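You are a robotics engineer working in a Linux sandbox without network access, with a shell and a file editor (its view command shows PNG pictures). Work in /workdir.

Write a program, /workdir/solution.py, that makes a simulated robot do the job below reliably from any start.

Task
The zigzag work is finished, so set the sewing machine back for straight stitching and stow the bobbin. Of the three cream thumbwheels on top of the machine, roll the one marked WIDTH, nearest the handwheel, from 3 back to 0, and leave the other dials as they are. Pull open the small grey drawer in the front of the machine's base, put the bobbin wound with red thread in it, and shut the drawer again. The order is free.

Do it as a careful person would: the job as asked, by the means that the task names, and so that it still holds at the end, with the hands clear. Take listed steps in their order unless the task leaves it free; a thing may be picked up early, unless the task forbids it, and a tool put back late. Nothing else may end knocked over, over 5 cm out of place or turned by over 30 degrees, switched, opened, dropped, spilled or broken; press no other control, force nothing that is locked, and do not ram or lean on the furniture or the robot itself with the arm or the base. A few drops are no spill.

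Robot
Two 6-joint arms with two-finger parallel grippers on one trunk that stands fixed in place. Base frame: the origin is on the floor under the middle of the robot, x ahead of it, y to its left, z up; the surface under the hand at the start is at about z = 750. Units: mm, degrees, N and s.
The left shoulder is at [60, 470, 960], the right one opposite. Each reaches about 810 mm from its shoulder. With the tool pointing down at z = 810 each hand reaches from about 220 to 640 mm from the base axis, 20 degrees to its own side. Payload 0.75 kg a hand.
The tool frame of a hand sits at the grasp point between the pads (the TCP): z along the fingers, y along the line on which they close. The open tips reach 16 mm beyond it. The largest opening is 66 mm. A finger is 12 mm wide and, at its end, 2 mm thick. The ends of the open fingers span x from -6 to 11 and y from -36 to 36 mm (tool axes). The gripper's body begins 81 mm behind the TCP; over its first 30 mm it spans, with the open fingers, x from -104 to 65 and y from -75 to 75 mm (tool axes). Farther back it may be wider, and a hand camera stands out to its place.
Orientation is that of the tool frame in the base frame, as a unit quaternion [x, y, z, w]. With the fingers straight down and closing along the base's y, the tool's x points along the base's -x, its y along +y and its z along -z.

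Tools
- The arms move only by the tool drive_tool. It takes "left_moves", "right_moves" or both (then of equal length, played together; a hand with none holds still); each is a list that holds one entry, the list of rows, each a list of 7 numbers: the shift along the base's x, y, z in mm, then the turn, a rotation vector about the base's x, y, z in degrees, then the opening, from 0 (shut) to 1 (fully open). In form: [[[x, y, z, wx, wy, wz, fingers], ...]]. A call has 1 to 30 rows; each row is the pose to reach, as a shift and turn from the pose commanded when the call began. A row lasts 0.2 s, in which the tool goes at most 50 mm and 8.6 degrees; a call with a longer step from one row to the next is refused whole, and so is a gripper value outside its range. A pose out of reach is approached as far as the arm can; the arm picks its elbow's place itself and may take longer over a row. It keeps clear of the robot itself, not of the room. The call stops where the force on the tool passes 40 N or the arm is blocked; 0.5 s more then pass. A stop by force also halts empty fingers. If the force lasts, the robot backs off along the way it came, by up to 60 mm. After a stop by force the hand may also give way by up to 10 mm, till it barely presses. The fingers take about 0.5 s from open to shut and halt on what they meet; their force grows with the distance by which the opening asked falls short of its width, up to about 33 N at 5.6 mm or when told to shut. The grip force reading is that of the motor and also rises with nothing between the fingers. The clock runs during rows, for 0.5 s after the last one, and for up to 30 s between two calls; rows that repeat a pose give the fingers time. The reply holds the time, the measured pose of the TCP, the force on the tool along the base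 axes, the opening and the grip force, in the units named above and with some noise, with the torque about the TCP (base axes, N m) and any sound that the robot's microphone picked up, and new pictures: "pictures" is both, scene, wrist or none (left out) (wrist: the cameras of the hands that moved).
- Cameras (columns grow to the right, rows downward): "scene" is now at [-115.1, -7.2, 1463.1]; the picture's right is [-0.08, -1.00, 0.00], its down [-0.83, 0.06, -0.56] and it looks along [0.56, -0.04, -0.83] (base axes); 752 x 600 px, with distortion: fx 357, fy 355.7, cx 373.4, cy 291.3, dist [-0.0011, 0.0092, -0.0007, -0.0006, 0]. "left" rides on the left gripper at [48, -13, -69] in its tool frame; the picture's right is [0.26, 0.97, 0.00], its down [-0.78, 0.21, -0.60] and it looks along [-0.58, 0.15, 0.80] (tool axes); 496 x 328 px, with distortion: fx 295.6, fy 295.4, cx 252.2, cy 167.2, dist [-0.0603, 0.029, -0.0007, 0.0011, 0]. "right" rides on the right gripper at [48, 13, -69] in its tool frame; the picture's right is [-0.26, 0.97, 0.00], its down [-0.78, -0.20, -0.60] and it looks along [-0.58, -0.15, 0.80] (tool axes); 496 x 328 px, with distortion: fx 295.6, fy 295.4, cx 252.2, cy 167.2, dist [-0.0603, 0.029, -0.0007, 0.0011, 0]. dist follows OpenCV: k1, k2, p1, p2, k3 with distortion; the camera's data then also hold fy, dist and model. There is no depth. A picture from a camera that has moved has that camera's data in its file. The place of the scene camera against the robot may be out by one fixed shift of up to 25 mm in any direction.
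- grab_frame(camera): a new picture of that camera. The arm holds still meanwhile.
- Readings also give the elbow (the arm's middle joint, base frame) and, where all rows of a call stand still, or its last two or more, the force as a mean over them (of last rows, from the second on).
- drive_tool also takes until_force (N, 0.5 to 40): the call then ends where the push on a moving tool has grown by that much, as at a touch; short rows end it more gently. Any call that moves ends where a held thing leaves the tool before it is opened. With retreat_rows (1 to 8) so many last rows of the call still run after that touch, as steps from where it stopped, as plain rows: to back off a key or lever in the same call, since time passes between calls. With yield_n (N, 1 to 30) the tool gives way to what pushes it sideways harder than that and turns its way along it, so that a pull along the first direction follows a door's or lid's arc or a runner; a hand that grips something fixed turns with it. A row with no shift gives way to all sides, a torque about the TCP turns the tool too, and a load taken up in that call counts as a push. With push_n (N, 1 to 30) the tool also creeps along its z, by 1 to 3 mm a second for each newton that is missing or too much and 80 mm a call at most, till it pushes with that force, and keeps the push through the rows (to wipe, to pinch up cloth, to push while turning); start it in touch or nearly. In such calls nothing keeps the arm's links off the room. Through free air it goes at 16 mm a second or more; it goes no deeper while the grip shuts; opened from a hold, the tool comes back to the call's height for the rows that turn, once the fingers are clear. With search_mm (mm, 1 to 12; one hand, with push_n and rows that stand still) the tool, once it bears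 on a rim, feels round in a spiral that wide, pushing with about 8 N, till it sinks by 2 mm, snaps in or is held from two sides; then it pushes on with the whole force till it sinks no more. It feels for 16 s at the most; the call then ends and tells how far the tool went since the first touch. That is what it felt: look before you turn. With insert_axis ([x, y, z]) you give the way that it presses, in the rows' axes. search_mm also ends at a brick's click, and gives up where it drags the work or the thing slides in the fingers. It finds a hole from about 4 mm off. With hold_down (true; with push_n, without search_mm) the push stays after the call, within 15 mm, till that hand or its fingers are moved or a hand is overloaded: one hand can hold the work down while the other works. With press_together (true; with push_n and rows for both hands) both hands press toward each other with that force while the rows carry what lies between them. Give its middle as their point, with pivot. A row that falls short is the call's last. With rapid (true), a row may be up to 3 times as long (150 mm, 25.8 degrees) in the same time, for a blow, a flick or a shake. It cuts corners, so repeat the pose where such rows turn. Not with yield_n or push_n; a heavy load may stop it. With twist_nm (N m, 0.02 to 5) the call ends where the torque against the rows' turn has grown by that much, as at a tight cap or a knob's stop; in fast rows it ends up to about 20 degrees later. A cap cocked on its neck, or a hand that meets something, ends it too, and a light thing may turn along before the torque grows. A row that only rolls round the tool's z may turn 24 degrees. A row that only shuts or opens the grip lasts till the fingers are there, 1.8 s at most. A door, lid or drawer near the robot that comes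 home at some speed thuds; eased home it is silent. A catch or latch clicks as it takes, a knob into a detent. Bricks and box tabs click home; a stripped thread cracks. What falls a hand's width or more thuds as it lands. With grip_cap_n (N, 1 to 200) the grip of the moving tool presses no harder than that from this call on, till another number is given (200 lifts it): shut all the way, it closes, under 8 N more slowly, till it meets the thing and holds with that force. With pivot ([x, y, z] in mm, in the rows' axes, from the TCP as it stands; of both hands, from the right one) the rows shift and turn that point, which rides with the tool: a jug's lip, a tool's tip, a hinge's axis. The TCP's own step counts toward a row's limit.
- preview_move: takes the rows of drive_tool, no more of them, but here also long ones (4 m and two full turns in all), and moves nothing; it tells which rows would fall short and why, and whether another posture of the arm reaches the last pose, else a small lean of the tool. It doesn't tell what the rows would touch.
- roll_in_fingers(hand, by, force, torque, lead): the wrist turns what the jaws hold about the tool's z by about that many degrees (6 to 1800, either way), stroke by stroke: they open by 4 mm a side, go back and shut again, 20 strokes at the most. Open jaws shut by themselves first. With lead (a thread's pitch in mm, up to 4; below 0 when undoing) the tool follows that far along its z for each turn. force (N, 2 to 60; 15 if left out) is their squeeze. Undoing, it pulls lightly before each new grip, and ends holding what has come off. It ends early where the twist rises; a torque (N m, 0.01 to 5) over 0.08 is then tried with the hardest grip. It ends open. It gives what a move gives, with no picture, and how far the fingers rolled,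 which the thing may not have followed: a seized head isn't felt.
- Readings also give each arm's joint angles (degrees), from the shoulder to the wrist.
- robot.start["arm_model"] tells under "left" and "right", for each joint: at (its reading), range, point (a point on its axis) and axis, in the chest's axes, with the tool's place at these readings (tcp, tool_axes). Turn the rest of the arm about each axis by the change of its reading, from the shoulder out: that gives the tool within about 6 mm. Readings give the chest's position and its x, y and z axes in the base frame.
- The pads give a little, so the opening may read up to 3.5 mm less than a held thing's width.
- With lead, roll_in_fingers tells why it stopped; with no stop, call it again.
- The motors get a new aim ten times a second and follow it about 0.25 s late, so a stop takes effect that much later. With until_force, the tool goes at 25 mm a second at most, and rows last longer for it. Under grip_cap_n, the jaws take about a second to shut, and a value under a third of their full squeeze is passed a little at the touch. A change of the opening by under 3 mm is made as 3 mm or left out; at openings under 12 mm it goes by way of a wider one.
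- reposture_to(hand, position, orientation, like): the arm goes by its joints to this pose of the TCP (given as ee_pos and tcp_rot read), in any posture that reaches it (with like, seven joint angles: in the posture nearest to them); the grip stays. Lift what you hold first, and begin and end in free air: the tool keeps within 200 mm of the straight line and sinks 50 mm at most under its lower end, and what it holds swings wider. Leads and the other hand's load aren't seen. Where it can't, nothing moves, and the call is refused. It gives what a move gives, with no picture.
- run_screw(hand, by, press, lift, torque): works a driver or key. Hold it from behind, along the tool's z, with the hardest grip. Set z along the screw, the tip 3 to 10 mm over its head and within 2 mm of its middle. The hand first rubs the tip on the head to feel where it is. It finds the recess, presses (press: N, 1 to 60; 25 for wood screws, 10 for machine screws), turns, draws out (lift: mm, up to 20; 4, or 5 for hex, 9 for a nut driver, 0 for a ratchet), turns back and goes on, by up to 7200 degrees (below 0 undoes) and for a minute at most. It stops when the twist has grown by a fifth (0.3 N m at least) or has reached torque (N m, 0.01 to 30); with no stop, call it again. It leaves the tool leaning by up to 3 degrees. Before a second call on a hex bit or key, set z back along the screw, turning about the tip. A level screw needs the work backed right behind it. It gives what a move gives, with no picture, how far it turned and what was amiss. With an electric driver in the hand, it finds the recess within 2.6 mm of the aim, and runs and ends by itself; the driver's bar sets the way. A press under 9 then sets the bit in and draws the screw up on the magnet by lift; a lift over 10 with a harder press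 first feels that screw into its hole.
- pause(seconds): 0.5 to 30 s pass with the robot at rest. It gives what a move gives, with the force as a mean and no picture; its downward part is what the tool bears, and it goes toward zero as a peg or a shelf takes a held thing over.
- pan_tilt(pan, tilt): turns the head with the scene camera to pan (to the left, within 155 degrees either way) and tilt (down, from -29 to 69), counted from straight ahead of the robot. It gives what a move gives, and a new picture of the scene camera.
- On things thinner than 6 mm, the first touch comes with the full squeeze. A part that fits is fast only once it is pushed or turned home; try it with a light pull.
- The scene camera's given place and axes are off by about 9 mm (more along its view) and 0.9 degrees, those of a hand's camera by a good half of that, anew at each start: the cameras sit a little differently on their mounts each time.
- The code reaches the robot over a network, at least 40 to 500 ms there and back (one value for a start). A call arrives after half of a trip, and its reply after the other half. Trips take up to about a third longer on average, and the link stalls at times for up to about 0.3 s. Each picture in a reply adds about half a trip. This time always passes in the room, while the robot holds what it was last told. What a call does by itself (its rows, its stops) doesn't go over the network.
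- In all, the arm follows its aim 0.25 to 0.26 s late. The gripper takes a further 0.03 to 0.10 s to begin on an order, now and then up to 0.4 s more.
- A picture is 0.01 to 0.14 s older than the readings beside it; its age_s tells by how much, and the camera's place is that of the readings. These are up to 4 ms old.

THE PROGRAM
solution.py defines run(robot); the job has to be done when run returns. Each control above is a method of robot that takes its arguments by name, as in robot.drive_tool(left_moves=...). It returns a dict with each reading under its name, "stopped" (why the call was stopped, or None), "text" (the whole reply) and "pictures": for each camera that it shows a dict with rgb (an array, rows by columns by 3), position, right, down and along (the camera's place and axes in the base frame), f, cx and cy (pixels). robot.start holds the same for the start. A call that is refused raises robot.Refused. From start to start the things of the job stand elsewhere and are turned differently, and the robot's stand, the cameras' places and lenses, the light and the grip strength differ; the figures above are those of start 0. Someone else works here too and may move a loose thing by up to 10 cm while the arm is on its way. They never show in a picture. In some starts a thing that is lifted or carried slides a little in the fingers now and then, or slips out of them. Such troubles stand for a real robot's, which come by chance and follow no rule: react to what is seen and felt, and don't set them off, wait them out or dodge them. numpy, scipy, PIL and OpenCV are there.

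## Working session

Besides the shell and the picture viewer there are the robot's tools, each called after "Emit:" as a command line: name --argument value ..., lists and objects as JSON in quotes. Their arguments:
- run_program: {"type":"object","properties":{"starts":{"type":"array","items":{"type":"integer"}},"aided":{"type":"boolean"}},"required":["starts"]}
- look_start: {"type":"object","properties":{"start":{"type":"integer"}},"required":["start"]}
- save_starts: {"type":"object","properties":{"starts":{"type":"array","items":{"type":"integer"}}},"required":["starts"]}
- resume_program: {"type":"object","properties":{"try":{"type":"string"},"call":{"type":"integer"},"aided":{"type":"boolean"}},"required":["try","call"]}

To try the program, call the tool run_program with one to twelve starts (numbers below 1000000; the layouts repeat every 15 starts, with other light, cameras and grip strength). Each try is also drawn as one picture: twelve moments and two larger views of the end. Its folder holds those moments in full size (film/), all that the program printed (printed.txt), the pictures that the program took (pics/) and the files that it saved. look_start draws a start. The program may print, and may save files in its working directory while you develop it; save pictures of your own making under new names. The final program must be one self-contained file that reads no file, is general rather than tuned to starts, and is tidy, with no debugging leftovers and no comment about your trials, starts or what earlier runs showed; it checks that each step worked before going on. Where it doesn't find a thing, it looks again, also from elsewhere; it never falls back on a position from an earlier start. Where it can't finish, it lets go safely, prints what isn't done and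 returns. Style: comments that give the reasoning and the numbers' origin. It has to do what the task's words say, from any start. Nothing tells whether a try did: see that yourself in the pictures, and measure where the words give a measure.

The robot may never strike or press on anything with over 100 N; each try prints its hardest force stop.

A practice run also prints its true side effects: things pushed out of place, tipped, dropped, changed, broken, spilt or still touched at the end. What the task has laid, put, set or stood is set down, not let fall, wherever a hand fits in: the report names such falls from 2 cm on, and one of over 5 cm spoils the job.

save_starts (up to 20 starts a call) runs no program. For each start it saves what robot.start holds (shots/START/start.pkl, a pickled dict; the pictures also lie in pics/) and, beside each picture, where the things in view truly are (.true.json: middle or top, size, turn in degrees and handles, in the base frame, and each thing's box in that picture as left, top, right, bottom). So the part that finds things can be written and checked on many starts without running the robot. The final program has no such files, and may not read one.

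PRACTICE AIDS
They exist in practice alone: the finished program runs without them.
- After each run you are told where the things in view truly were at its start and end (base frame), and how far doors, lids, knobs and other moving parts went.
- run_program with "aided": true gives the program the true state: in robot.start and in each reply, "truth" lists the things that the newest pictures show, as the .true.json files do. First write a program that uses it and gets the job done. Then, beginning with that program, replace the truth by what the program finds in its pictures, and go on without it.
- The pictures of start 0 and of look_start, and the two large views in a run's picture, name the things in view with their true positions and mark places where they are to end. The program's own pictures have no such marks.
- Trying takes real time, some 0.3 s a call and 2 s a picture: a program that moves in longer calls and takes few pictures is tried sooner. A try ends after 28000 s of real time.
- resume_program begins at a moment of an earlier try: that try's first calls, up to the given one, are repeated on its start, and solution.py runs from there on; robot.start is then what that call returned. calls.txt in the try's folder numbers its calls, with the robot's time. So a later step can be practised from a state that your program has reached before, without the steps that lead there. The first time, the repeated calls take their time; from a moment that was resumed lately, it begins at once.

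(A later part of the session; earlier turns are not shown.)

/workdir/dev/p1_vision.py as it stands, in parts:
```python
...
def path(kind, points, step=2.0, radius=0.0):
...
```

Emit:
run_program --starts '[3007,3008,3009,3010,3011,3012,3013,3014,3015,3016,3017,3018]'

```text
start 3007: the program ran to its end; ended at 197 s after 93 calls; force stops 0; side effects: none; picture: runs/023_start3007/film.png
truly, at the start (base frame, mm): stitch width dial middle [409.0, -93.0, 1020.0], turned to 43.8 degrees (shut 0.0, open 88.0); accessory drawer middle [416.0, 25.0, 778.0], slid to 0.0 (shut 0.0, open 95.0); bobbin middle [405.0, 396.0, 756.0], turned 180.0 degrees; handwheel middle [454.0, -203.0, 987.0], turned to -0.0 degrees (shut 0.0, open 360.0); sewing pedal middle [399.0, -400.0, 787.0], turned to -0.0 degrees (shut 0.0, open 12.0); winder spindle middle [444.0, -112.0, 1054.0], turned to 0.0 degrees (shut 0.0, open 360.0); thread tension dial middle [408.0, 105.0, 1020.0], turned to 41.1 degrees (shut 0.0, open 110.0); foot control middle [400.0, -400.0, 763.0], turned -90.0 degrees; stitch length dial middle [381.0, -90.0, 984.0], turned to 100.0 degrees (shut 0.0, open 200.0); power switch middle [435.0, -196.0, 855.0], slid to -0.0 (shut 0.0, open 9.0); stitch selector dial middle [381.0, -121.0, 904.0], turned to 60.0 degrees (shut 0.0, open 180.0); felt pen middle [239.0, 650.0, 756.0], turned -90.0 degrees
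truly, at the end (base frame, mm): stitch width dial middle [409.0, -92.0, 1020.0], turned to -0.0 degrees (shut 0.0, open 88.0); accessory drawer middle [416.0, 25.0, 778.0], slid to 0.0 (shut 0.0, open 95.0); handwheel middle [454.0, -202.0, 987.0], turned to 0.0 degrees (shut 0.0, open 360.0); sewing pedal middle [399.0, -400.0, 787.0], turned to -0.0 degrees (shut 0.0, open 12.0); winder spindle middle [444.0, -112.0, 1054.0], turned to 0.0 degrees (shut 0.0, open 360.0); thread tension dial middle [408.0, 105.0, 1020.0], turned to 41.1 degrees (shut 0.0, open 110.0); foot control middle [400.0, -400.0, 763.0], turned -90.0 degrees; stitch length dial middle [381.0, -90.0, 984.0], turned to 100.0 degrees (shut 0.0, open 200.0); power switch middle [435.0, -196.0, 855.0], slid to -0.0 (shut 0.0, open 9.0); stitch selector dial middle [381.0, -121.0, 904.0], turned to 60.0 degrees (shut 0.0, open 180.0); felt pen middle [239.0, 650.0, 756.0], turned -90.0 degrees
truly, parts that move: stitch width dial turns from 0 (shut) to 88 (open) degrees: 43.8 at the start, 0 to 43.8 on the way, -0 at the end; accessory drawer slides from 0 (shut) to 95 (open) mm: 0 at the start, 0 to 82.9 on the way, 0 at the end; handwheel turns from 0 (shut) to 360 (open) degrees: -0 at the start, -0 to -0 on the way, 0 at the end; sewing pedal turns from 0 (shut) to 12 (open) degrees: -0 at the start, -0 to -0 on the way, -0 at the end; winder spindle turns from 0 (shut) to 360 (open) degrees: 0 at the start, 0 to 0 on the way, 0 at the end; thread tension dial turns from 0 (shut) to 110 (open) degrees: 41.1 at the start, 41.1 to 41.1 on the way, 41.1 at the end; stitch length dial turns from 0 (shut) to 200 (open) degrees: 100 at the start, 100 to 100 on the way, 100 at the end; power switch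 slides from 0 (shut) to 9 (open) mm: -0 at the start, -0 to -0 on the way, -0 at the end

start 3008: the program ran to its end; ended at 252 s after 107 calls; force stops 0; side effects: none; picture: runs/023_start3008/film.png
truly, at the start (base frame, mm): stitch width dial middle [458.0, -193.0, 1020.0], turned to 43.8 degrees (shut 0.0, open 88.0); accessory drawer middle [466.0, -75.0, 778.0], slid to 0.0 (shut 0.0, open 95.0); bobbin middle [453.0, 279.0, 756.0], turned -11.0 degrees; winder spindle middle [493.0, -212.0, 1054.0], turned to 0.0 degrees (shut 0.0, open 360.0); bobbin winder middle [493.0, -212.0, 1045.0], slid to 0.0 (shut 0.0, open 7.0); stitch length dial middle [431.0, -190.0, 984.0], turned to 100.0 degrees (shut 0.0, open 200.0); needle position dial middle [458.0, -82.0, 1020.0], turned to 24.0 degrees (shut 0.0, open 48.0); thread spool middle [528.0, -134.0, 1041.0], turned -180.0 degrees; spool pin middle [528.0, -123.0, 1042.0], turned to -0.0 degrees (shut 0.0, open 80.0); spool cap middle [528.0, -103.0, 1042.0], turned -91.0 degrees; handwheel middle [504.0, -303.0, 987.0], turned to -0.0 degrees (shut 0.0, open 360.0); carrying handle middle [541.0, -93.0, 1040.0], turned to -0.0 degrees (shut 0.0, open 90.0); thread tension dial middle [458.0, 5.0, 1020.0], turned to 41.1 degrees (shut 0.0, open 110.0); reverse lever middle [432.0, -173.0, 910.0], slid to -0.0 (shut 0.0, open 20.0); stitch selector dial middle [431.0, -221.0, 904.0], turned to 60.0 degrees (shut 0.0, open 180.0); sewing machine middle [500.0, -100.0, 902.0], turned -90.0 degrees
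truly, at the end (base frame, mm): stitch width dial middle [459.0, -192.0, 1020.0], turned to -0.0 degrees (shut 0.0, open 88.0); accessory drawer middle [466.0, -75.0, 778.0], slid to 0.0 (shut 0.0, open 95.0); bobbin middle [480.0, -97.0, 776.0], turned -11.0 degrees; handwheel middle [504.0, -303.0, 987.0], turned to 0.0 degrees (shut 0.0, open 360.0); winder spindle middle [494.0, -212.0, 1054.0], turned to -0.0 degrees (shut 0.0, open 360.0); stitch length dial middle [431.0, -190.0, 984.0], turned to 100.0 degrees (shut 0.0, open 200.0); stitch selector dial middle [431.0, -221.0, 904.0], turned to 60.0 degrees (shut 0.0, open 180.0); sewing pedal middle [449.0, -500.0, 787.0], turned to -0.0 degrees (shut 0.0, open 12.0); reverse lever middle [432.0, -173.0, 910.0], slid to -0.0 (shut 0.0, open 20.0); felt pen middle [289.0, 550.0, 756.0], turned -90.0 degrees; thread spool middle [528.0, -134.0, 1041.0], turned -180.0 degrees; pen cap middle [228.0, 550.0, 757.0], turned -90.0 degrees; foot control middle [450.0, -500.0, 763.0], turned -90.0 degrees; spool pin middle [528.0, -123.0, 1042.0], turned to -0.0 degrees (shut 0.0, open 80.0); needle position dial middle [458.0, -82.0, 1020.0], turned to 24.0 degrees (shut 0.0, open 48.0); spool cap middle [528.0, -103.0, 1042.0], turned -106.0 degrees
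truly, parts that move: stitch width dial turns from 0 (shut) to 88 (open) degrees: 43.8 at the start, -0 to 43.8 on the way, -0 at the end; accessory drawer slides from 0 (shut) to 95 (open) mm: 0 at the start, 0 to 85.7 on the way, 0 at the end; winder spindle turns from 0 (shut) to 360 (open) degrees: 0 at the start, 0 to 0 on the way, -0 at the end; bobbin winder slides from 0 (shut) to 7 (open) mm: 0 at the start, 0 to 0 on the way, 0 at the end; stitch length dial turns from 0 (shut) to 200 (open) degrees: 100 at the start, 100 to 100 on the way, 100 at the end; needle position dial turns from 0 (shut) to 48 (open) degrees: 24 at the start, 24 to 24 on the way, 24 at the end; spool pin turns from 0 (shut) to 80 (open) degrees: -0 at the start, -0 to -0 on the way, -0 at the end; handwheel turns from 0 (shut) to 360 (open) degrees: -0 at the start, -0 to -0 on the way, 0 at the end

start 3009: the program ran to its end; ended at 222 s after 96 calls; force stops 0; side effects: none; picture: runs/023_start3009/film.png
truly, at the start (base frame, mm): stitch width dial middle [459.0, -93.0, 1020.0], turned to 43.8 degrees (shut 0.0, open 88.0); accessory drawer middle [466.0, 25.0, 778.0], slid to 0.0 (shut 0.0, open 95.0); bobbin middle [464.0, 364.0, 756.0], turned -95.0 degrees; thread take-up lever middle [441.0, 151.0, 1022.0], slid to 0.0 (shut 0.0, open 34.0); thread tension dial middle [458.0, 105.0, 1020.0], turned to 41.1 degrees (shut 0.0, open 110.0); needle position dial middle [458.0, 18.0, 1020.0], turned to 24.0 degrees (shut 0.0, open 48.0); spool cap middle [528.0, -2.0, 1042.0], turned -91.0 degrees; carrying handle middle [541.0, 8.0, 1040.0], turned to -0.0 degrees (shut 0.0, open 90.0); spool pin middle [528.0, -23.0, 1042.0], turned to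 -0.0 degrees (shut 0.0, open 80.0); thread spool middle [528.0, -34.0, 1041.0], turned -180.0 degrees; stitch length dial middle [431.0, -90.0, 984.0], turned to 100.0 degrees (shut 0.0, open 200.0); winder spindle middle [494.0, -112.0, 1054.0], turned to 0.0 degrees (shut 0.0, open 360.0); handwheel middle [504.0, -203.0, 987.0], turned to -0.0 degrees (shut 0.0, open 360.0); presser foot middle [500.0, 141.0, 855.0], slid to 8.0 (shut 0.0, open 9.0); reverse lever middle [432.0, -73.0, 910.0], slid to -0.0 (shut 0.0, open 20.0); sewing pedal middle [449.0, -400.0, 787.0], turned to -0.0 degrees (shut 0.0, open 12.0)
truly, at the end (base frame, mm): stitch width dial middle [459.0, -92.0, 1020.0], turned to -0.0 degrees (shut 0.0, open 88.0); accessory drawer middle [466.0, 25.0, 778.0], slid to -0.0 (shut 0.0, open 95.0); handwheel middle [505.0, -203.0, 987.0], turned to -0.0 degrees (shut 0.0, open 360.0); sewing pedal middle [449.0, -400.0, 787.0], turned to -0.0 degrees (shut 0.0, open 12.0); winder spindle middle [494.0, -112.0, 1054.0], turned to 0.0 degrees (shut 0.0, open 360.0); thread tension dial middle [458.0, 105.0, 1020.0], turned to 41.1 degrees (shut 0.0, open 110.0); foot control middle [450.0, -400.0, 763.0], turned -90.0 degrees; stitch length dial middle [431.0, -90.0, 984.0], turned to 100.0 degrees (shut 0.0, open 200.0); felt pen middle [289.0, 650.0, 756.0], turned -90.0 degrees; power switch middle [486.0, -196.0, 855.0], slid to -0.0 (shut 0.0, open 9.0); pen cap middle [228.0, 650.0, 757.0], turned -90.0 degrees
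truly, parts that move: stitch width dial turns from 0 (shut) to 88 (open) degrees: 43.8 at the start, 0 to 43.8 on the way, -0 at the end; accessory drawer slides from 0 (shut) to 95 (open) mm: 0 at the start, 0 to 90.6 on the way, -0 at the end; thread take-up lever slides from 0 (shut) to 34 (open) mm: 0 at the start, 0 to 0.1 on the way, 0.1 at the end; thread tension dial turns from 0 (shut) to 110 (open) degrees: 41.1 at the start, 41.1 to 41.1 on the way, 41.1 at the end; needle position dial turns from 0 (shut) to 48 (open) degrees: 24 at the start, 24 to 24 on the way, 24 at the end; carrying handle turns from 0 (shut) to 90 (open) degrees: -0 at the start, -0 to -0 on the way, -0 at the end; spool pin turns from 0 (shut) to 80 (open) degrees: -0 at the start, -0 to -0 on the way, -0 at the end; stitch length dial turns from 0 (shut) to 200 (open) degrees: 100 at the start, 100 to 100 on the way, 100 at the end

start 3010: the program ran to its end; ended at 192 s after 95 calls; force stops 0; side effects: none; picture: runs/023_start3010/film.png
truly, at the start (base frame, mm): stitch width dial middle [459.0, -93.0, 1020.0], turned to 43.8 degrees (shut 0.0, open 88.0); accessory drawer middle [466.0, 25.0, 778.0], slid to 0.0 (shut 0.0, open 95.0); bobbin middle [450.0, 307.0, 756.0], turned 165.0 degrees; handwheel middle [504.0, -203.0, 987.0], turned to -0.0 degrees (shut 0.0, open 360.0); sewing pedal middle [449.0, -400.0, 787.0], turned to -0.0 degrees (shut 0.0, open 12.0); winder spindle middle [494.0, -112.0, 1054.0], turned to 0.0 degrees (shut 0.0, open 360.0); thread tension dial middle [458.0, 105.0, 1020.0], turned to 41.1 degrees (shut 0.0, open 110.0); foot control middle [450.0, -400.0, 763.0], turned -90.0 degrees; stitch length dial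 middle [431.0, -90.0, 984.0], turned to 100.0 degrees (shut 0.0, open 200.0); felt pen middle [289.0, 650.0, 756.0], turned -90.0 degrees; pen cap middle [228.0, 650.0, 757.0], turned -90.0 degrees; power switch middle [485.0, -196.0, 855.0], slid to -0.0 (shut 0.0, open 9.0)
truly, at the end (base frame, mm): stitch width dial middle [459.0, -92.0, 1020.0], turned to -0.0 degrees (shut 0.0, open 88.0); accessory drawer middle [466.0, 25.0, 778.0], slid to 0.0 (shut 0.0, open 95.0); handwheel middle [504.0, -202.0, 987.0], turned to 0.0 degrees (shut 0.0, open 360.0); sewing pedal middle [449.0, -400.0, 787.0], turned to -0.0 degrees (shut 0.0, open 12.0); winder spindle middle [494.0, -112.0, 1054.0], turned to 0.0 degrees (shut 0.0, open 360.0); thread tension dial middle [458.0, 105.0, 1020.0], turned to 41.1 degrees (shut 0.0, open 110.0); foot control middle [450.0, -400.0, 763.0], turned -90.0 degrees; stitch length dial middle [431.0, -90.0, 984.0], turned to 100.0 degrees (shut 0.0, open 200.0); felt pen middle [289.0, 650.0, 756.0], turned -90.0 degrees; power switch middle [485.0, -196.0, 855.0], slid to -0.0 (shut 0.0, open 9.0); stitch selector dial middle [431.0, -121.0, 904.0], turned to 60.0 degrees (shut 0.0, open 180.0); pen cap middle [228.0, 650.0, 757.0], turned -90.0 degrees
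truly, parts that move: stitch width dial turns from 0 (shut) to 88 (open) degrees: 43.8 at the start, 0 to 43.8 on the way, -0 at the end; accessory drawer slides from 0 (shut) to 95 (open) mm: 0 at the start, 0 to 88.2 on the way, 0 at the end; handwheel turns from 0 (shut) to 360 (open) degrees: -0 at the start, -0 to -0 on the way, 0 at the end; sewing pedal turns from 0 (shut) to 12 (open) degrees: -0 at the start, -0 to -0 on the way, -0 at the end; winder spindle turns from 0 (shut) to 360 (open) degrees: 0 at the start, 0 to 0 on the way, 0 at the end; thread tension dial turns from 0 (shut) to 110 (open) degrees: 41.1 at the start, 41.1 to 41.1 on the way, 41.1 at the end; stitch length dial turns from 0 (shut) to 200 (open) degrees: 100 at the start, 100 to 100 on the way, 100 at the end; power switch slides from 0 (shut) to 9 (open) mm: -0 at the start, -0 to -0 on the way, -0 at the end

start 3011: the program ran to its end; ended at 223 s after 102 calls; force stops 0; side effects: none; picture: runs/023_start3011/film.png
truly, at the start (base frame, mm): stitch width dial middle [459.0, -93.0, 1020.0], turned to 43.8 degrees (shut 0.0, open 88.0); accessory drawer middle [466.0, 25.0, 778.0], slid to 0.0 (shut 0.0, open 95.0); bobbin middle [466.0, 289.0, 756.0], turned -120.0 degrees; handwheel middle [504.0, -203.0, 987.0], turned to -0.0 degrees (shut 0.0, open 360.0); sewing pedal middle [449.0, -400.0, 787.0], turned to -0.0 degrees (shut 0.0, open 12.0); thread tension dial middle [458.0, 105.0, 1020.0], turned to 41.1 degrees (shut 0.0, open 110.0); foot control middle [450.0, -400.0, 763.0], turned -90.0 degrees; stitch length dial middle [431.0, -90.0, 984.0], turned to 100.0 degrees (shut 0.0, open 200.0); felt pen middle [289.0, 650.0,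 756.0], turned -90.0 degrees; pen cap middle [228.0, 650.0, 757.0], turned -90.0 degrees; power switch middle [485.0, -196.0, 855.0], slid to -0.0 (shut 0.0, open 9.0)
truly, at the end (base frame, mm): stitch width dial middle [459.0, -93.0, 1020.0], turned to -0.0 degrees (shut 0.0, open 88.0); accessory drawer middle [466.0, 25.0, 778.0], slid to 0.0 (shut 0.0, open 95.0); handwheel middle [505.0, -203.0, 987.0], turned to 0.0 degrees (shut 0.0, open 360.0); sewing pedal middle [449.0, -400.0, 787.0], turned to -0.0 degrees (shut 0.0, open 12.0); winder spindle middle [494.0, -113.0, 1054.0], turned to -0.0 degrees (shut 0.0, open 360.0); thread tension dial middle [458.0, 105.0, 1020.0], turned to 41.1 degrees (shut 0.0, open 110.0); foot control middle [450.0, -400.0, 763.0], turned -90.0 degrees; stitch length dial middle [431.0, -90.0, 984.0], turned to 100.0 degrees (shut 0.0, open 200.0); felt pen middle [289.0, 650.0, 756.0], turned -90.0 degrees; power switch middle [486.0, -196.0, 855.0], slid to -0.0 (shut 0.0, open 9.0); stitch selector dial middle [431.0, -121.0, 904.0], turned to 60.0 degrees (shut 0.0, open 180.0); pen cap middle [228.0, 650.0, 757.0], turned -90.0 degrees
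truly, parts that move: stitch width dial turns from 0 (shut) to 88 (open) degrees: 43.8 at the start, -0 to 43.8 on the way, -0 at the end; accessory drawer slides from 0 (shut) to 95 (open) mm: 0 at the start, 0 to 88.1 on the way, 0 at the end; handwheel turns from 0 (shut) to 360 (open) degrees: -0 at the start, -0 to -0 on the way, 0 at the end; sewing pedal turns from 0 (shut) to 12 (open) degrees: -0 at the start, -0 to -0 on the way, -0 at the end; thread tension dial turns from 0 (shut) to 110 (open) degrees: 41.1 at the start, 41.1 to 41.1 on the way, 41.1 at the end; stitch length dial turns from 0 (shut) to 200 (open) degrees: 100 at the start, 100 to 100 on the way, 100 at the end; power switch slides from 0 (shut) to 9 (open) mm: -0 at the start, -0 to -0 on the way, -0 at the end; winder spindle turns from 0 (shut) to 360 (open) degrees: 0 at the start, 0 to 0 on the way, -0 at the end

start 3012: the program ran to its end; ended at 208 s after 99 calls; force stops 0; side effects: none; picture: runs/023_start3012/film.png
truly, at the start (base frame, mm): stitch width dial middle [409.0, -93.0, 1020.0], turned to 43.8 degrees (shut 0.0, open 88.0); accessory drawer middle [416.0, 25.0, 778.0], slid to 0.0 (shut 0.0, open 95.0); bobbin middle [405.0, 356.0, 756.0], turned 93.0 degrees; thread take-up lever middle [391.0, 151.0, 1022.0], slid to 0.0 (shut 0.0, open 34.0); thread tension dial middle [408.0, 105.0, 1020.0], turned to 41.1 degrees (shut 0.0, open 110.0); needle position dial middle [408.0, 18.0, 1020.0], turned to 24.0 degrees (shut 0.0, open 48.0); spool cap middle [478.0, -2.0, 1042.0], turned -91.0 degrees; carrying handle middle [491.0, 8.0, 1040.0], turned to -0.0 degrees (shut 0.0, open 90.0); spool pin middle [478.0, -23.0, 1042.0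], turned to -0.0 degrees (shut 0.0, open 80.0); thread spool middle [478.0, -34.0, 1041.0], turned -180.0 degrees; stitch length dial middle [381.0, -90.0, 984.0], turned to 100.0 degrees (shut 0.0, open 200.0); winder spindle middle [444.0, -112.0, 1054.0], turned to 0.0 degrees (shut 0.0, open 360.0); handwheel middle [454.0, -203.0, 987.0], turned to -0.0 degrees (shut 0.0, open 360.0); reverse lever middle [382.0, -73.0, 910.0], slid to -0.0 (shut 0.0, open 20.0); sewing pedal middle [399.0, -400.0, 787.0], turned to -0.0 degrees (shut 0.0, open 12.0); sewing machine middle [450.0, 0.0, 902.0], turned -90.0 degrees
truly, at the end (base frame, mm): stitch width dial middle [409.0, -92.0, 1020.0], turned to -0.0 degrees (shut 0.0, open 88.0); accessory drawer middle [416.0, 25.0, 778.0], slid to -0.0 (shut 0.0, open 95.0); handwheel middle [454.0, -202.0, 987.0], turned to 0.0 degrees (shut 0.0, open 360.0); sewing pedal middle [399.0, -400.0, 787.0], turned to -0.0 degrees (shut 0.0, open 12.0); winder spindle middle [444.0, -112.0, 1054.0], turned to 0.0 degrees (shut 0.0, open 360.0); thread tension dial middle [408.0, 105.0, 1020.0], turned to 41.1 degrees (shut 0.0, open 110.0); foot control middle [400.0, -400.0, 763.0], turned -90.0 degrees; stitch length dial middle [381.0, -90.0, 984.0], turned to 100.0 degrees (shut 0.0, open 200.0); power switch middle [435.0, -196.0, 855.0], slid to -0.0 (shut 0.0, open 9.0); stitch selector dial middle [381.0, -121.0, 904.0], turned to 60.0 degrees (shut 0.0, open 180.0); felt pen middle [239.0, 650.0, 756.0], turned -90.0 degrees
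truly, parts that move: stitch width dial turns from 0 (shut) to 88 (open) degrees: 43.8 at the start, 0 to 43.8 on the way, -0 at the end; accessory drawer slides from 0 (shut) to 95 (open) mm: 0 at the start, 0 to 85.9 on the way, -0 at the end; thread take-up lever slides from 0 (shut) to 34 (open) mm: 0 at the start, 0 to 0.1 on the way, 0.1 at the end; thread tension dial turns from 0 (shut) to 110 (open) degrees: 41.1 at the start, 41.1 to 41.1 on the way, 41.1 at the end; needle position dial turns from 0 (shut) to 48 (open) degrees: 24 at the start, 24 to 24 on the way, 24 at the end; carrying handle turns from 0 (shut) to 90 (open) degrees: -0 at the start, -0 to -0 on the way, -0 at the end; spool pin turns from 0 (shut) to 80 (open) degrees: -0 at the start, -0 to -0 on the way, -0 at the end; stitch length dial turns from 0 (shut) to 200 (open) degrees: 100 at the start, 100 to 100 on the way, 100 at the end

start 3013: the program ran to its end; ended at 205 s after 95 calls; force stops 0; side effects: none; picture: runs/023_start3013/film.png
truly, at the start (base frame, mm): stitch width dial middle [459.0, -93.0, 1020.0], turned to 43.8 degrees (shut 0.0, open 88.0); accessory drawer middle [466.0, 25.0, 778.0], slid to 0.0 (shut 0.0, open 95.0); bobbin middle [437.0, 276.0, 756.0], turned 109.0 degrees; handwheel middle [504.0, -203.0, 987.0], turned to -0.0 degrees (shut 0.0, open 360.0); sewing pedal middle [449.0, -400.0, 787.0], turned to -0.0 degrees (shut 0.0, open 12.0); thread tension dial middle [458.0, 105.0, 1020.0], turned to 41.1 degrees (shut 0.0, open 110.0); winder spindle middle [494.0, -112.0, 1054.0], turned to 0.0 degrees (shut 0.0, open 360.0); foot control middle [450.0, -400.0, 763.0], turned -90.0 degrees; felt pen middle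 [289.0, 650.0, 756.0], turned -90.0 degrees; stitch length dial middle [431.0, -90.0, 984.0], turned to 100.0 degrees (shut 0.0, open 200.0); pen cap middle [228.0, 650.0, 757.0], turned -90.0 degrees
truly, at the end (base frame, mm): stitch width dial middle [459.0, -92.0, 1020.0], turned to -0.0 degrees (shut 0.0, open 88.0); accessory drawer middle [466.0, 25.0, 778.0], slid to 0.0 (shut 0.0, open 95.0); handwheel middle [504.0, -202.0, 987.0], turned to 0.0 degrees (shut 0.0, open 360.0); sewing pedal middle [449.0, -400.0, 787.0], turned to -0.0 degrees (shut 0.0, open 12.0); winder spindle middle [494.0, -112.0, 1054.0], turned to 0.0 degrees (shut 0.0, open 360.0); thread tension dial middle [458.0, 105.0, 1020.0], turned to 41.1 degrees (shut 0.0, open 110.0); foot control middle [450.0, -400.0, 763.0], turned -90.0 degrees; stitch length dial middle [431.0, -90.0, 984.0], turned to 100.0 degrees (shut 0.0, open 200.0); felt pen middle [289.0, 650.0, 756.0], turned -90.0 degrees; pen cap middle [228.0, 650.0, 757.0], turned -90.0 degrees; power switch middle [485.0, -196.0, 855.0], slid to -0.0 (shut 0.0, open 9.0)
truly, parts that move: stitch width dial turns from 0 (shut) to 88 (open) degrees: 43.8 at the start, 0 to 43.8 on the way, -0 at the end; accessory drawer slides from 0 (shut) to 95 (open) mm: 0 at the start, 0 to 89.1 on the way, 0 at the end; handwheel turns from 0 (shut) to 360 (open) degrees: -0 at the start, -0 to -0 on the way, 0 at the end; sewing pedal turns from 0 (shut) to 12 (open) degrees: -0 at the start, -0 to -0 on the way, -0 at the end; thread tension dial turns from 0 (shut) to 110 (open) degrees: 41.1 at the start, 41.1 to 41.1 on the way, 41.1 at the end; winder spindle turns from 0 (shut) to 360 (open) degrees: 0 at the start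, 0 to 0 on the way, 0 at the end; stitch length dial turns from 0 (shut) to 200 (open) degrees: 100 at the start, 100 to 100 on the way, 100 at the end; needle position dial turns from 0 (shut) to 48 (open) degrees: 24 at the start, 24 to 24 on the way, 24 at the end

start 3014: the program ran to its end; ended at 226 s after 94 calls; force stops 0; side effects: none; picture: runs/023_start3014/film.png
truly, at the start (base frame, mm): stitch width dial middle [409.0, -43.0, 1020.0], turned to 43.8 degrees (shut 0.0, open 88.0); accessory drawer middle [416.0, 75.0, 778.0], slid to 0.0 (shut 0.0, open 95.0); bobbin middle [391.0, 367.0, 756.0], turned -128.0 degrees; thread take-up lever middle [391.0, 201.0, 1022.0], slid to 0.0 (shut 0.0, open 34.0); thread tension dial middle [408.0, 155.0, 1020.0], turned to 41.1 degrees (shut 0.0, open 110.0); needle position dial middle [408.0, 68.0, 1020.0], turned to 24.0 degrees (shut 0.0, open 48.0); spool cap middle [478.0, 48.0, 1042.0], turned -91.0 degrees; carrying handle middle [491.0, 58.0, 1040.0], turned to -0.0 degrees (shut 0.0, open 90.0); spool pin middle [478.0, 27.0, 1042.0], turned to -0.0 degrees (shut 0.0, open 80.0); thread spool middle [478.0, 16.0, 1041.0], turned -180.0 degrees; stitch length dial middle [381.0, -40.0, 984.0], turned to 100.0 degrees (shut 0.0, open 200.0); winder spindle middle [444.0, -62.0, 1054.0], turned to 0.0 degrees (shut 0.0, open 360.0); reverse lever middle [382.0, -23.0, 910.0], slid to -0.0 (shut 0.0, open 20.0); presser foot middle [450.0, 191.0, 855.0], slid to 8.0 (shut 0.0, open 9.0); sewing machine middle [450.0, 50.0, 902.0], turned -90.0 degrees; handwheel middle [454.0, -153.0, 987.0], turned to -0.0 degrees (shut 0.0, open 360.0)
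truly, at the end (base frame, mm): stitch width dial middle [409.0, -42.0, 1020.0], turned to -0.0 degrees (shut 0.0, open 88.0); accessory drawer middle [416.0, 75.0, 778.0], slid to 0.0 (shut 0.0, open 95.0); thread tension dial middle [408.0, 155.0, 1020.0], turned to 41.1 degrees (shut 0.0, open 110.0); handwheel middle [454.0, -152.0, 987.0], turned to 0.0 degrees (shut 0.0, open 360.0); sewing pedal middle [399.0, -350.0, 787.0], turned to -0.0 degrees (shut 0.0, open 12.0); foot control middle [400.0, -350.0, 763.0], turned -90.0 degrees; presser foot middle [450.0, 191.0, 855.0], slid to 8.0 (shut 0.0, open 9.0); needle position dial middle [408.0, 68.0, 1020.0], turned to 24.0 degrees (shut 0.0, open 48.0); winder spindle middle [444.0, -62.0, 1054.0], turned to 0.0 degrees (shut 0.0, open 360.0); bobbin cover middle [390.0, 191.0, 822.0], slid to 0.0 (shut 0.0, open 32.0)
truly, parts that move: stitch width dial turns from 0 (shut) to 88 (open) degrees: 43.8 at the start, 0 to 43.8 on the way, -0 at the end; accessory drawer slides from 0 (shut) to 95 (open) mm: 0 at the start, 0 to 89.7 on the way, 0 at the end; thread take-up lever slides from 0 (shut) to 34 (open) mm: 0 at the start, 0 to 0.1 on the way, 0.1 at the end; thread tension dial turns from 0 (shut) to 110 (open) degrees: 41.1 at the start, 41.1 to 41.1 on the way, 41.1 at the end; needle position dial turns from 0 (shut) to 48 (open) degrees: 24 at the start, 24 to 24 on the way, 24 at the end; carrying handle turns from 0 (shut) to 90 (open) degrees: -0 at the start, -0 to -0 on the way, -0 at the end; spool pin turns from 0 (shut) to 80 (open) degrees: -0 at the start, -0 to -0 on the way, -0 at the end; stitch length dial turns from 0 (shut) to 200 (open) degrees: 100 at the start, 100 to 100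 on the way, 100 at the end

start 3015: the program ran to its end; ended at 192 s after 91 calls; force stops 0; side effects: none; picture: runs/023_start3015/film.png
truly, at the start (base frame, mm): stitch width dial middle [409.0, -93.0, 1020.0], turned to 43.8 degrees (shut 0.0, open 88.0); accessory drawer middle [416.0, 25.0, 778.0], slid to 0.0 (shut 0.0, open 95.0); bobbin middle [399.0, 322.0, 756.0], turned 144.0 degrees; handwheel middle [454.0, -203.0, 987.0], turned to -0.0 degrees (shut 0.0, open 360.0); sewing pedal middle [399.0, -400.0, 787.0], turned to -0.0 degrees (shut 0.0, open 12.0); winder spindle middle [444.0, -112.0, 1054.0], turned to 0.0 degrees (shut 0.0, open 360.0); thread tension dial middle [408.0, 105.0, 1020.0], turned to 41.1 degrees (shut 0.0, open 110.0); foot control middle [400.0, -400.0, 763.0], turned -90.0 degrees; stitch length dial middle [381.0, -90.0, 984.0], turned to 100.0 degrees (shut 0.0, open 200.0); power switch middle [435.0, -196.0, 855.0], slid to -0.0 (shut 0.0, open 9.0); stitch selector dial middle [381.0, -121.0, 904.0], turned to 60.0 degrees (shut 0.0, open 180.0); felt pen middle [239.0, 650.0, 756.0], turned -90.0 degrees
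truly, at the end (base frame, mm): stitch width dial middle [409.0, -92.0, 1020.0], turned to -0.0 degrees (shut 0.0, open 88.0); accessory drawer middle [416.0, 25.0, 778.0], slid to 0.0 (shut 0.0, open 95.0); handwheel middle [454.0, -202.0, 987.0], turned to -0.0 degrees (shut 0.0, open 360.0); sewing pedal middle [399.0, -400.0, 787.0], turned to -0.0 degrees (shut 0.0, open 12.0); winder spindle middle [444.0, -112.0, 1054.0], turned to 0.0 degrees (shut 0.0, open 360.0); thread tension dial middle [408.0, 105.0, 1020.0], turned to 41.1 degrees (shut 0.0, open 110.0); foot control middle [400.0, -400.0, 763.0], turned -90.0 degrees; stitch length dial middle [381.0, -90.0, 984.0], turned to 100.0 degrees (shut 0.0, open 200.0); power switch middle [435.0, -196.0, 855.0], slid to -0.0 (shut 0.0, open 9.0); stitch selector dial middle [381.0, -121.0, 904.0], turned to 60.0 degrees (shut 0.0, open 180.0); felt pen middle [239.0, 650.0, 756.0], turned -90.0 degrees
truly, parts that move: stitch width dial turns from 0 (shut) to 88 (open) degrees: 43.8 at the start, 0 to 43.8 on the way, -0 at the end; accessory drawer slides from 0 (shut) to 95 (open) mm: 0 at the start, 0 to 89 on the way, 0 at the end; handwheel turns from 0 (shut) to 360 (open) degrees: -0 at the start, -0 to -0 on the way, -0 at the end; sewing pedal turns from 0 (shut) to 12 (open) degrees: -0 at the start, -0 to -0 on the way, -0 at the end; winder spindle turns from 0 (shut) to 360 (open) degrees: 0 at the start, 0 to 0 on the way, 0 at the end; thread tension dial turns from 0 (shut) to 110 (open) degrees: 41.1 at the start, 41.1 to 41.1 on the way, 41.1 at the end; stitch length dial turns from 0 (shut) to 200 (open) degrees: 100 at the start, 100 to 100 on the way, 100 at the end; power switch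 slides from 0 (shut) to 9 (open) mm: -0 at the start, -0 to -0 on the way, -0 at the end

start 3016: the program ran to its end; ended at 190 s after 93 calls; force stops 0; side effects: none; picture: runs/023_start3016/film.png
truly, at the start (base frame, mm): stitch width dial middle [459.0, -93.0, 1020.0], turned to 43.8 degrees (shut 0.0, open 88.0); accessory drawer middle [466.0, 25.0, 778.0], slid to 0.0 (shut 0.0, open 95.0); bobbin middle [435.0, 315.0, 756.0], turned 24.0 degrees; handwheel middle [504.0, -203.0, 987.0], turned to -0.0 degrees (shut 0.0, open 360.0); sewing pedal middle [449.0, -400.0, 787.0], turned to -0.0 degrees (shut 0.0, open 12.0); winder spindle middle [494.0, -112.0, 1054.0], turned to 0.0 degrees (shut 0.0, open 360.0); thread tension dial middle [458.0, 105.0, 1020.0], turned to 41.1 degrees (shut 0.0, open 110.0); foot control middle [450.0, -400.0, 763.0], turned -90.0 degrees; stitch length dial middle [431.0, -90.0, 984.0], turned to 100.0 degrees (shut 0.0, open 200.0); felt pen middle [289.0, 650.0, 756.0], turned -90.0 degrees; pen cap middle [228.0, 650.0, 757.0], turned -90.0 degrees; power switch middle [485.0, -196.0, 855.0], slid to -0.0 (shut 0.0, open 9.0); stitch selector dial middle [431.0, -121.0, 904.0], turned to 60.0 degrees (shut 0.0, open 180.0)
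truly, at the end (base frame, mm): stitch width dial middle [459.0, -92.0, 1020.0], turned to -0.0 degrees (shut 0.0, open 88.0); accessory drawer middle [466.0, 25.0, 778.0], slid to 0.0 (shut 0.0, open 95.0); handwheel middle [504.0, -202.0, 987.0], turned to 0.0 degrees (shut 0.0, open 360.0); sewing pedal middle [449.0, -400.0, 787.0], turned to -0.0 degrees (shut 0.0, open 12.0); winder spindle middle [494.0, -112.0, 1054.0], turned to 0.0 degrees (shut 0.0, open 360.0); thread tension dial middle [458.0, 105.0, 1020.0], turned to 41.1 degrees (shut 0.0, open 110.0); foot control middle [450.0, -400.0, 763.0], turned -90.0 degrees; stitch length dial middle [431.0, -90.0, 984.0], turned to 100.0 degrees (shut 0.0, open 200.0); felt pen middle [289.0, 650.0, 756.0], turned -90.0 degrees; power switch middle [485.0, -195.0, 855.0], slid to -0.0 (shut 0.0, open 9.0); pen cap middle [228.0, 650.0, 757.0], turned -90.0 degrees; stitch selector dial middle [431.0, -121.0, 904.0], turned to 60.0 degrees (shut 0.0, open 180.0)
truly, parts that move: stitch width dial turns from 0 (shut) to 88 (open) degrees: 43.8 at the start, 0 to 43.8 on the way, -0 at the end; accessory drawer slides from 0 (shut) to 95 (open) mm: 0 at the start, 0 to 92.2 on the way, 0 at the end; handwheel turns from 0 (shut) to 360 (open) degrees: -0 at the start, -0 to -0 on the way, 0 at the end; sewing pedal turns from 0 (shut) to 12 (open) degrees: -0 at the start, -0 to -0 on the way, -0 at the end; winder spindle turns from 0 (shut) to 360 (open) degrees: 0 at the start, 0 to 0 on the way, 0 at the end; thread tension dial turns from 0 (shut) to 110 (open) degrees: 41.1 at the start, 41.1 to 41.1 on the way, 41.1 at the end; stitch length dial turns from 0 (shut) to 200 (open) degrees: 100 at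 the start, 100 to 100 on the way, 100 at the end; power switch slides from 0 (shut) to 9 (open) mm: -0 at the start, -0 to -0 on the way, -0 at the end

start 3017: the program ran to its end; ended at 216 s after 97 calls; force stops 0; side effects: none; picture: runs/023_start3017/film.png
truly, at the start (base frame, mm): stitch width dial middle [459.0, -93.0, 1020.0], turned to 43.8 degrees (shut 0.0, open 88.0); accessory drawer middle [466.0, 25.0, 778.0], slid to 0.0 (shut 0.0, open 95.0); bobbin middle [468.0, 368.0, 756.0], turned -63.0 degrees; handwheel middle [504.0, -203.0, 987.0], turned to -0.0 degrees (shut 0.0, open 360.0); sewing pedal middle [449.0, -400.0, 787.0], turned to -0.0 degrees (shut 0.0, open 12.0); winder spindle middle [494.0, -112.0, 1054.0], turned to 0.0 degrees (shut 0.0, open 360.0); thread tension dial middle [458.0, 105.0, 1020.0], turned to 41.1 degrees (shut 0.0, open 110.0); foot control middle [450.0, -400.0, 763.0], turned -90.0 degrees; stitch length dial middle [431.0, -90.0, 984.0], turned to 100.0 degrees (shut 0.0, open 200.0); felt pen middle [289.0, 650.0, 756.0], turned -90.0 degrees; pen cap middle [228.0, 650.0, 757.0], turned -90.0 degrees; power switch middle [485.0, -196.0, 855.0], slid to -0.0 (shut 0.0, open 9.0)
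truly, at the end (base frame, mm): stitch width dial middle [459.0, -92.0, 1020.0], turned to -0.0 degrees (shut 0.0, open 88.0); accessory drawer middle [466.0, 25.0, 778.0], slid to -0.0 (shut 0.0, open 95.0); handwheel middle [504.0, -202.0, 987.0], turned to -0.0 degrees (shut 0.0, open 360.0); sewing pedal middle [449.0, -400.0, 787.0], turned to -0.0 degrees (shut 0.0, open 12.0); winder spindle middle [494.0, -112.0, 1054.0], turned to 0.0 degrees (shut 0.0, open 360.0); thread tension dial middle [458.0, 105.0, 1020.0], turned to 41.1 degrees (shut 0.0, open 110.0); foot control middle [450.0, -400.0, 763.0], turned -90.0 degrees; stitch length dial middle [431.0, -90.0, 984.0], turned to 100.0 degrees (shut 0.0, open 200.0); felt pen middle [289.0, 650.0, 756.0], turned -90.0 degrees; power switch middle [485.0, -196.0, 855.0], slid to -0.0 (shut 0.0, open 9.0); pen cap middle [228.0, 650.0, 757.0], turned -90.0 degrees; stitch selector dial middle [431.0, -121.0, 904.0], turned to 60.0 degrees (shut 0.0, open 180.0)
truly, parts that move: stitch width dial turns from 0 (shut) to 88 (open) degrees: 43.8 at the start, 0 to 43.8 on the way, -0 at the end; accessory drawer slides from 0 (shut) to 95 (open) mm: 0 at the start, 0 to 84.6 on the way, -0 at the end; handwheel turns from 0 (shut) to 360 (open) degrees: -0 at the start, -0 to -0 on the way, -0 at the end; sewing pedal turns from 0 (shut) to 12 (open) degrees: -0 at the start, -0 to -0 on the way, -0 at the end; winder spindle turns from 0 (shut) to 360 (open) degrees: 0 at the start, 0 to 0 on the way, 0 at the end; thread tension dial turns from 0 (shut) to 110 (open) degrees: 41.1 at the start, 41.1 to 41.1 on the way, 41.1 at the end; stitch length dial turns from 0 (shut) to 200 (open) degrees: 100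 at the start, 100 to 100 on the way, 100 at the end; power switch slides from 0 (shut) to 9 (open) mm: -0 at the start, -0 to -0 on the way, -0 at the end

start 3018: the program ran to its end; ended at 224 s after 98 calls; force stops 0; side effects: none; picture: runs/023_start3018/film.png
truly, at the start (base frame, mm): stitch width dial middle [409.0, -93.0, 1020.0], turned to 43.8 degrees (shut 0.0, open 88.0); accessory drawer middle [416.0, 25.0, 778.0], slid to 0.0 (shut 0.0, open 95.0); bobbin middle [415.0, 309.0, 756.0], turned -125.0 degrees; handwheel middle [454.0, -203.0, 987.0], turned to -0.0 degrees (shut 0.0, open 360.0); sewing pedal middle [399.0, -400.0, 787.0], turned to -0.0 degrees (shut 0.0, open 12.0); winder spindle middle [444.0, -112.0, 1054.0], turned to 0.0 degrees (shut 0.0, open 360.0); thread tension dial middle [408.0, 105.0, 1020.0], turned to 41.1 degrees (shut 0.0, open 110.0); foot control middle [400.0, -400.0, 763.0], turned -90.0 degrees; stitch length dial middle [381.0, -90.0, 984.0], turned to 100.0 degrees (shut 0.0, open 200.0); power switch middle [435.0, -196.0, 855.0], slid to -0.0 (shut 0.0, open 9.0); stitch selector dial middle [381.0, -121.0, 904.0], turned to 60.0 degrees (shut 0.0, open 180.0); felt pen middle [239.0, 650.0, 756.0], turned -90.0 degrees
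truly, at the end (base frame, mm): stitch width dial middle [409.0, -92.0, 1020.0], turned to -0.0 degrees (shut 0.0, open 88.0); accessory drawer middle [416.0, 25.0, 778.0], slid to 0.0 (shut 0.0, open 95.0); handwheel middle [454.0, -202.0, 987.0], turned to -0.0 degrees (shut 0.0, open 360.0); sewing pedal middle [399.0, -400.0, 787.0], turned to -0.0 degrees (shut 0.0, open 12.0); winder spindle middle [444.0, -112.0, 1054.0], turned to 0.0 degrees (shut 0.0, open 360.0); thread tension dial middle [408.0, 105.0, 1020.0], turned to 41.1 degrees (shut 0.0, open 110.0); foot control middle [400.0, -400.0, 763.0], turned -90.0 degrees; stitch length dial middle [381.0, -90.0, 984.0], turned to 100.0 degrees (shut 0.0, open 200.0); power switch middle [435.0, -196.0, 855.0], slid to -0.0 (shut 0.0, open 9.0); stitch selector dial middle [381.0, -121.0, 904.0], turned to 60.0 degrees (shut 0.0, open 180.0); felt pen middle [239.0, 650.0, 756.0], turned -90.0 degrees
truly, parts that move: stitch width dial turns from 0 (shut) to 88 (open) degrees: 43.8 at the start, 0 to 43.8 on the way, -0 at the end; accessory drawer slides from 0 (shut) to 95 (open) mm: 0 at the start, 0 to 90.9 on the way, 0 at the end; handwheel turns from 0 (shut) to 360 (open) degrees: -0 at the start, -0 to -0 on the way, -0 at the end; sewing pedal turns from 0 (shut) to 12 (open) degrees: -0 at the start, -0 to -0 on the way, -0 at the end; winder spindle turns from 0 (shut) to 360 (open) degrees: 0 at the start, 0 to 0 on the way, 0 at the end; thread tension dial turns from 0 (shut) to 110 (open) degrees: 41.1 at the start, 41.1 to 41.1 on the way, 41.1 at the end; stitch length dial turns from 0 (shut) to 200 (open) degrees: 100 at the start, 100 to 100 on the way, 100 at the end; power switch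 slides from 0 (shut) to 9 (open) mm: -0 at the start, -0 to -0 on the way, -0 at the end
```

```bash
cd /workdir/runs && ls 023_start3007 023_start3007/pics | head -50 | tr '\n' ' '; echo; for d in 023_*; do echo "$d printed: $(wc -c < $d/printed.txt) heard: $(grep -ci -e thud -e heard $d/calls.txt)"; done; tail -4 023_start3007/calls.txt | cut -c1-200; python3 - <<'E'
import glob,cv2,numpy as np,os
ims=[]
for d in sorted(glob.glob('/workdir/runs/023_*')):
    hand=[p for p in sorted(glob.glob(d+'/pics/*.png')) if 'scene' not in p]
    im=cv2.imread(hand[-5]); im=(255*(im/255)**.75).astype(np.uint8)
    cv2.putText(im,d[-4:]+' '+os.path.basename(hand[-5]),(5,320),0,.6,(0,255,255),2); ims.append(im)
cv2.imwrite('/workdir/v/a.png',np.vstack([np.hstack(ims[i:i+3]) for i in range(0,12,3)]))
E
```

```text
023_start3007: calls.txt film film.png pics printed.txt solution.py  023_start3007/pics: 000_left.json 000_left.png 000_right.json 000_right.png 000_scene.json 000_scene.png 001_scene.json 001_scene.png 003_right.json 003_right.png 007_right.json 007_right.png 009_right.json 009_right.png 012_right.json 012_right.png 022_right.json 022_right.png 024_right.json 024_right.png 030_scene.json 030_scene.png 035_left.json 035_left.png 038_left.json 038_left.png 041_left.json 041_left.png 043_left.json 043_left.png 051_left.json 051_left.png 055_left.json 055_left.png 059_left.json 059_left.png 063_left.json 063_left.png 067_left.json 067_left.png 069_left.json 
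023_start3007 printed: 0 heard: 0
023_start3008 printed: 0 heard: 0
023_start3009 printed: 0 heard: 0
023_start3010 printed: 0 heard: 0
023_start3011 printed: 0 heard: 0
023_start3012 printed: 0 heard: 0
023_start3013 printed: 0 heard: 0
023_start3014 printed: 0 heard: 0
023_start3015 printed: 0 heard: 0
023_start3016 printed: 0 heard: 0
023_start3017 printed: 0 heard: 0
023_start3018 printed: 0 heard: 0
90 186.7 s drive_tool
91 191.1 s drive_tool
92 195.3 s drive_tool
93 196.5 s pan_tilt
```

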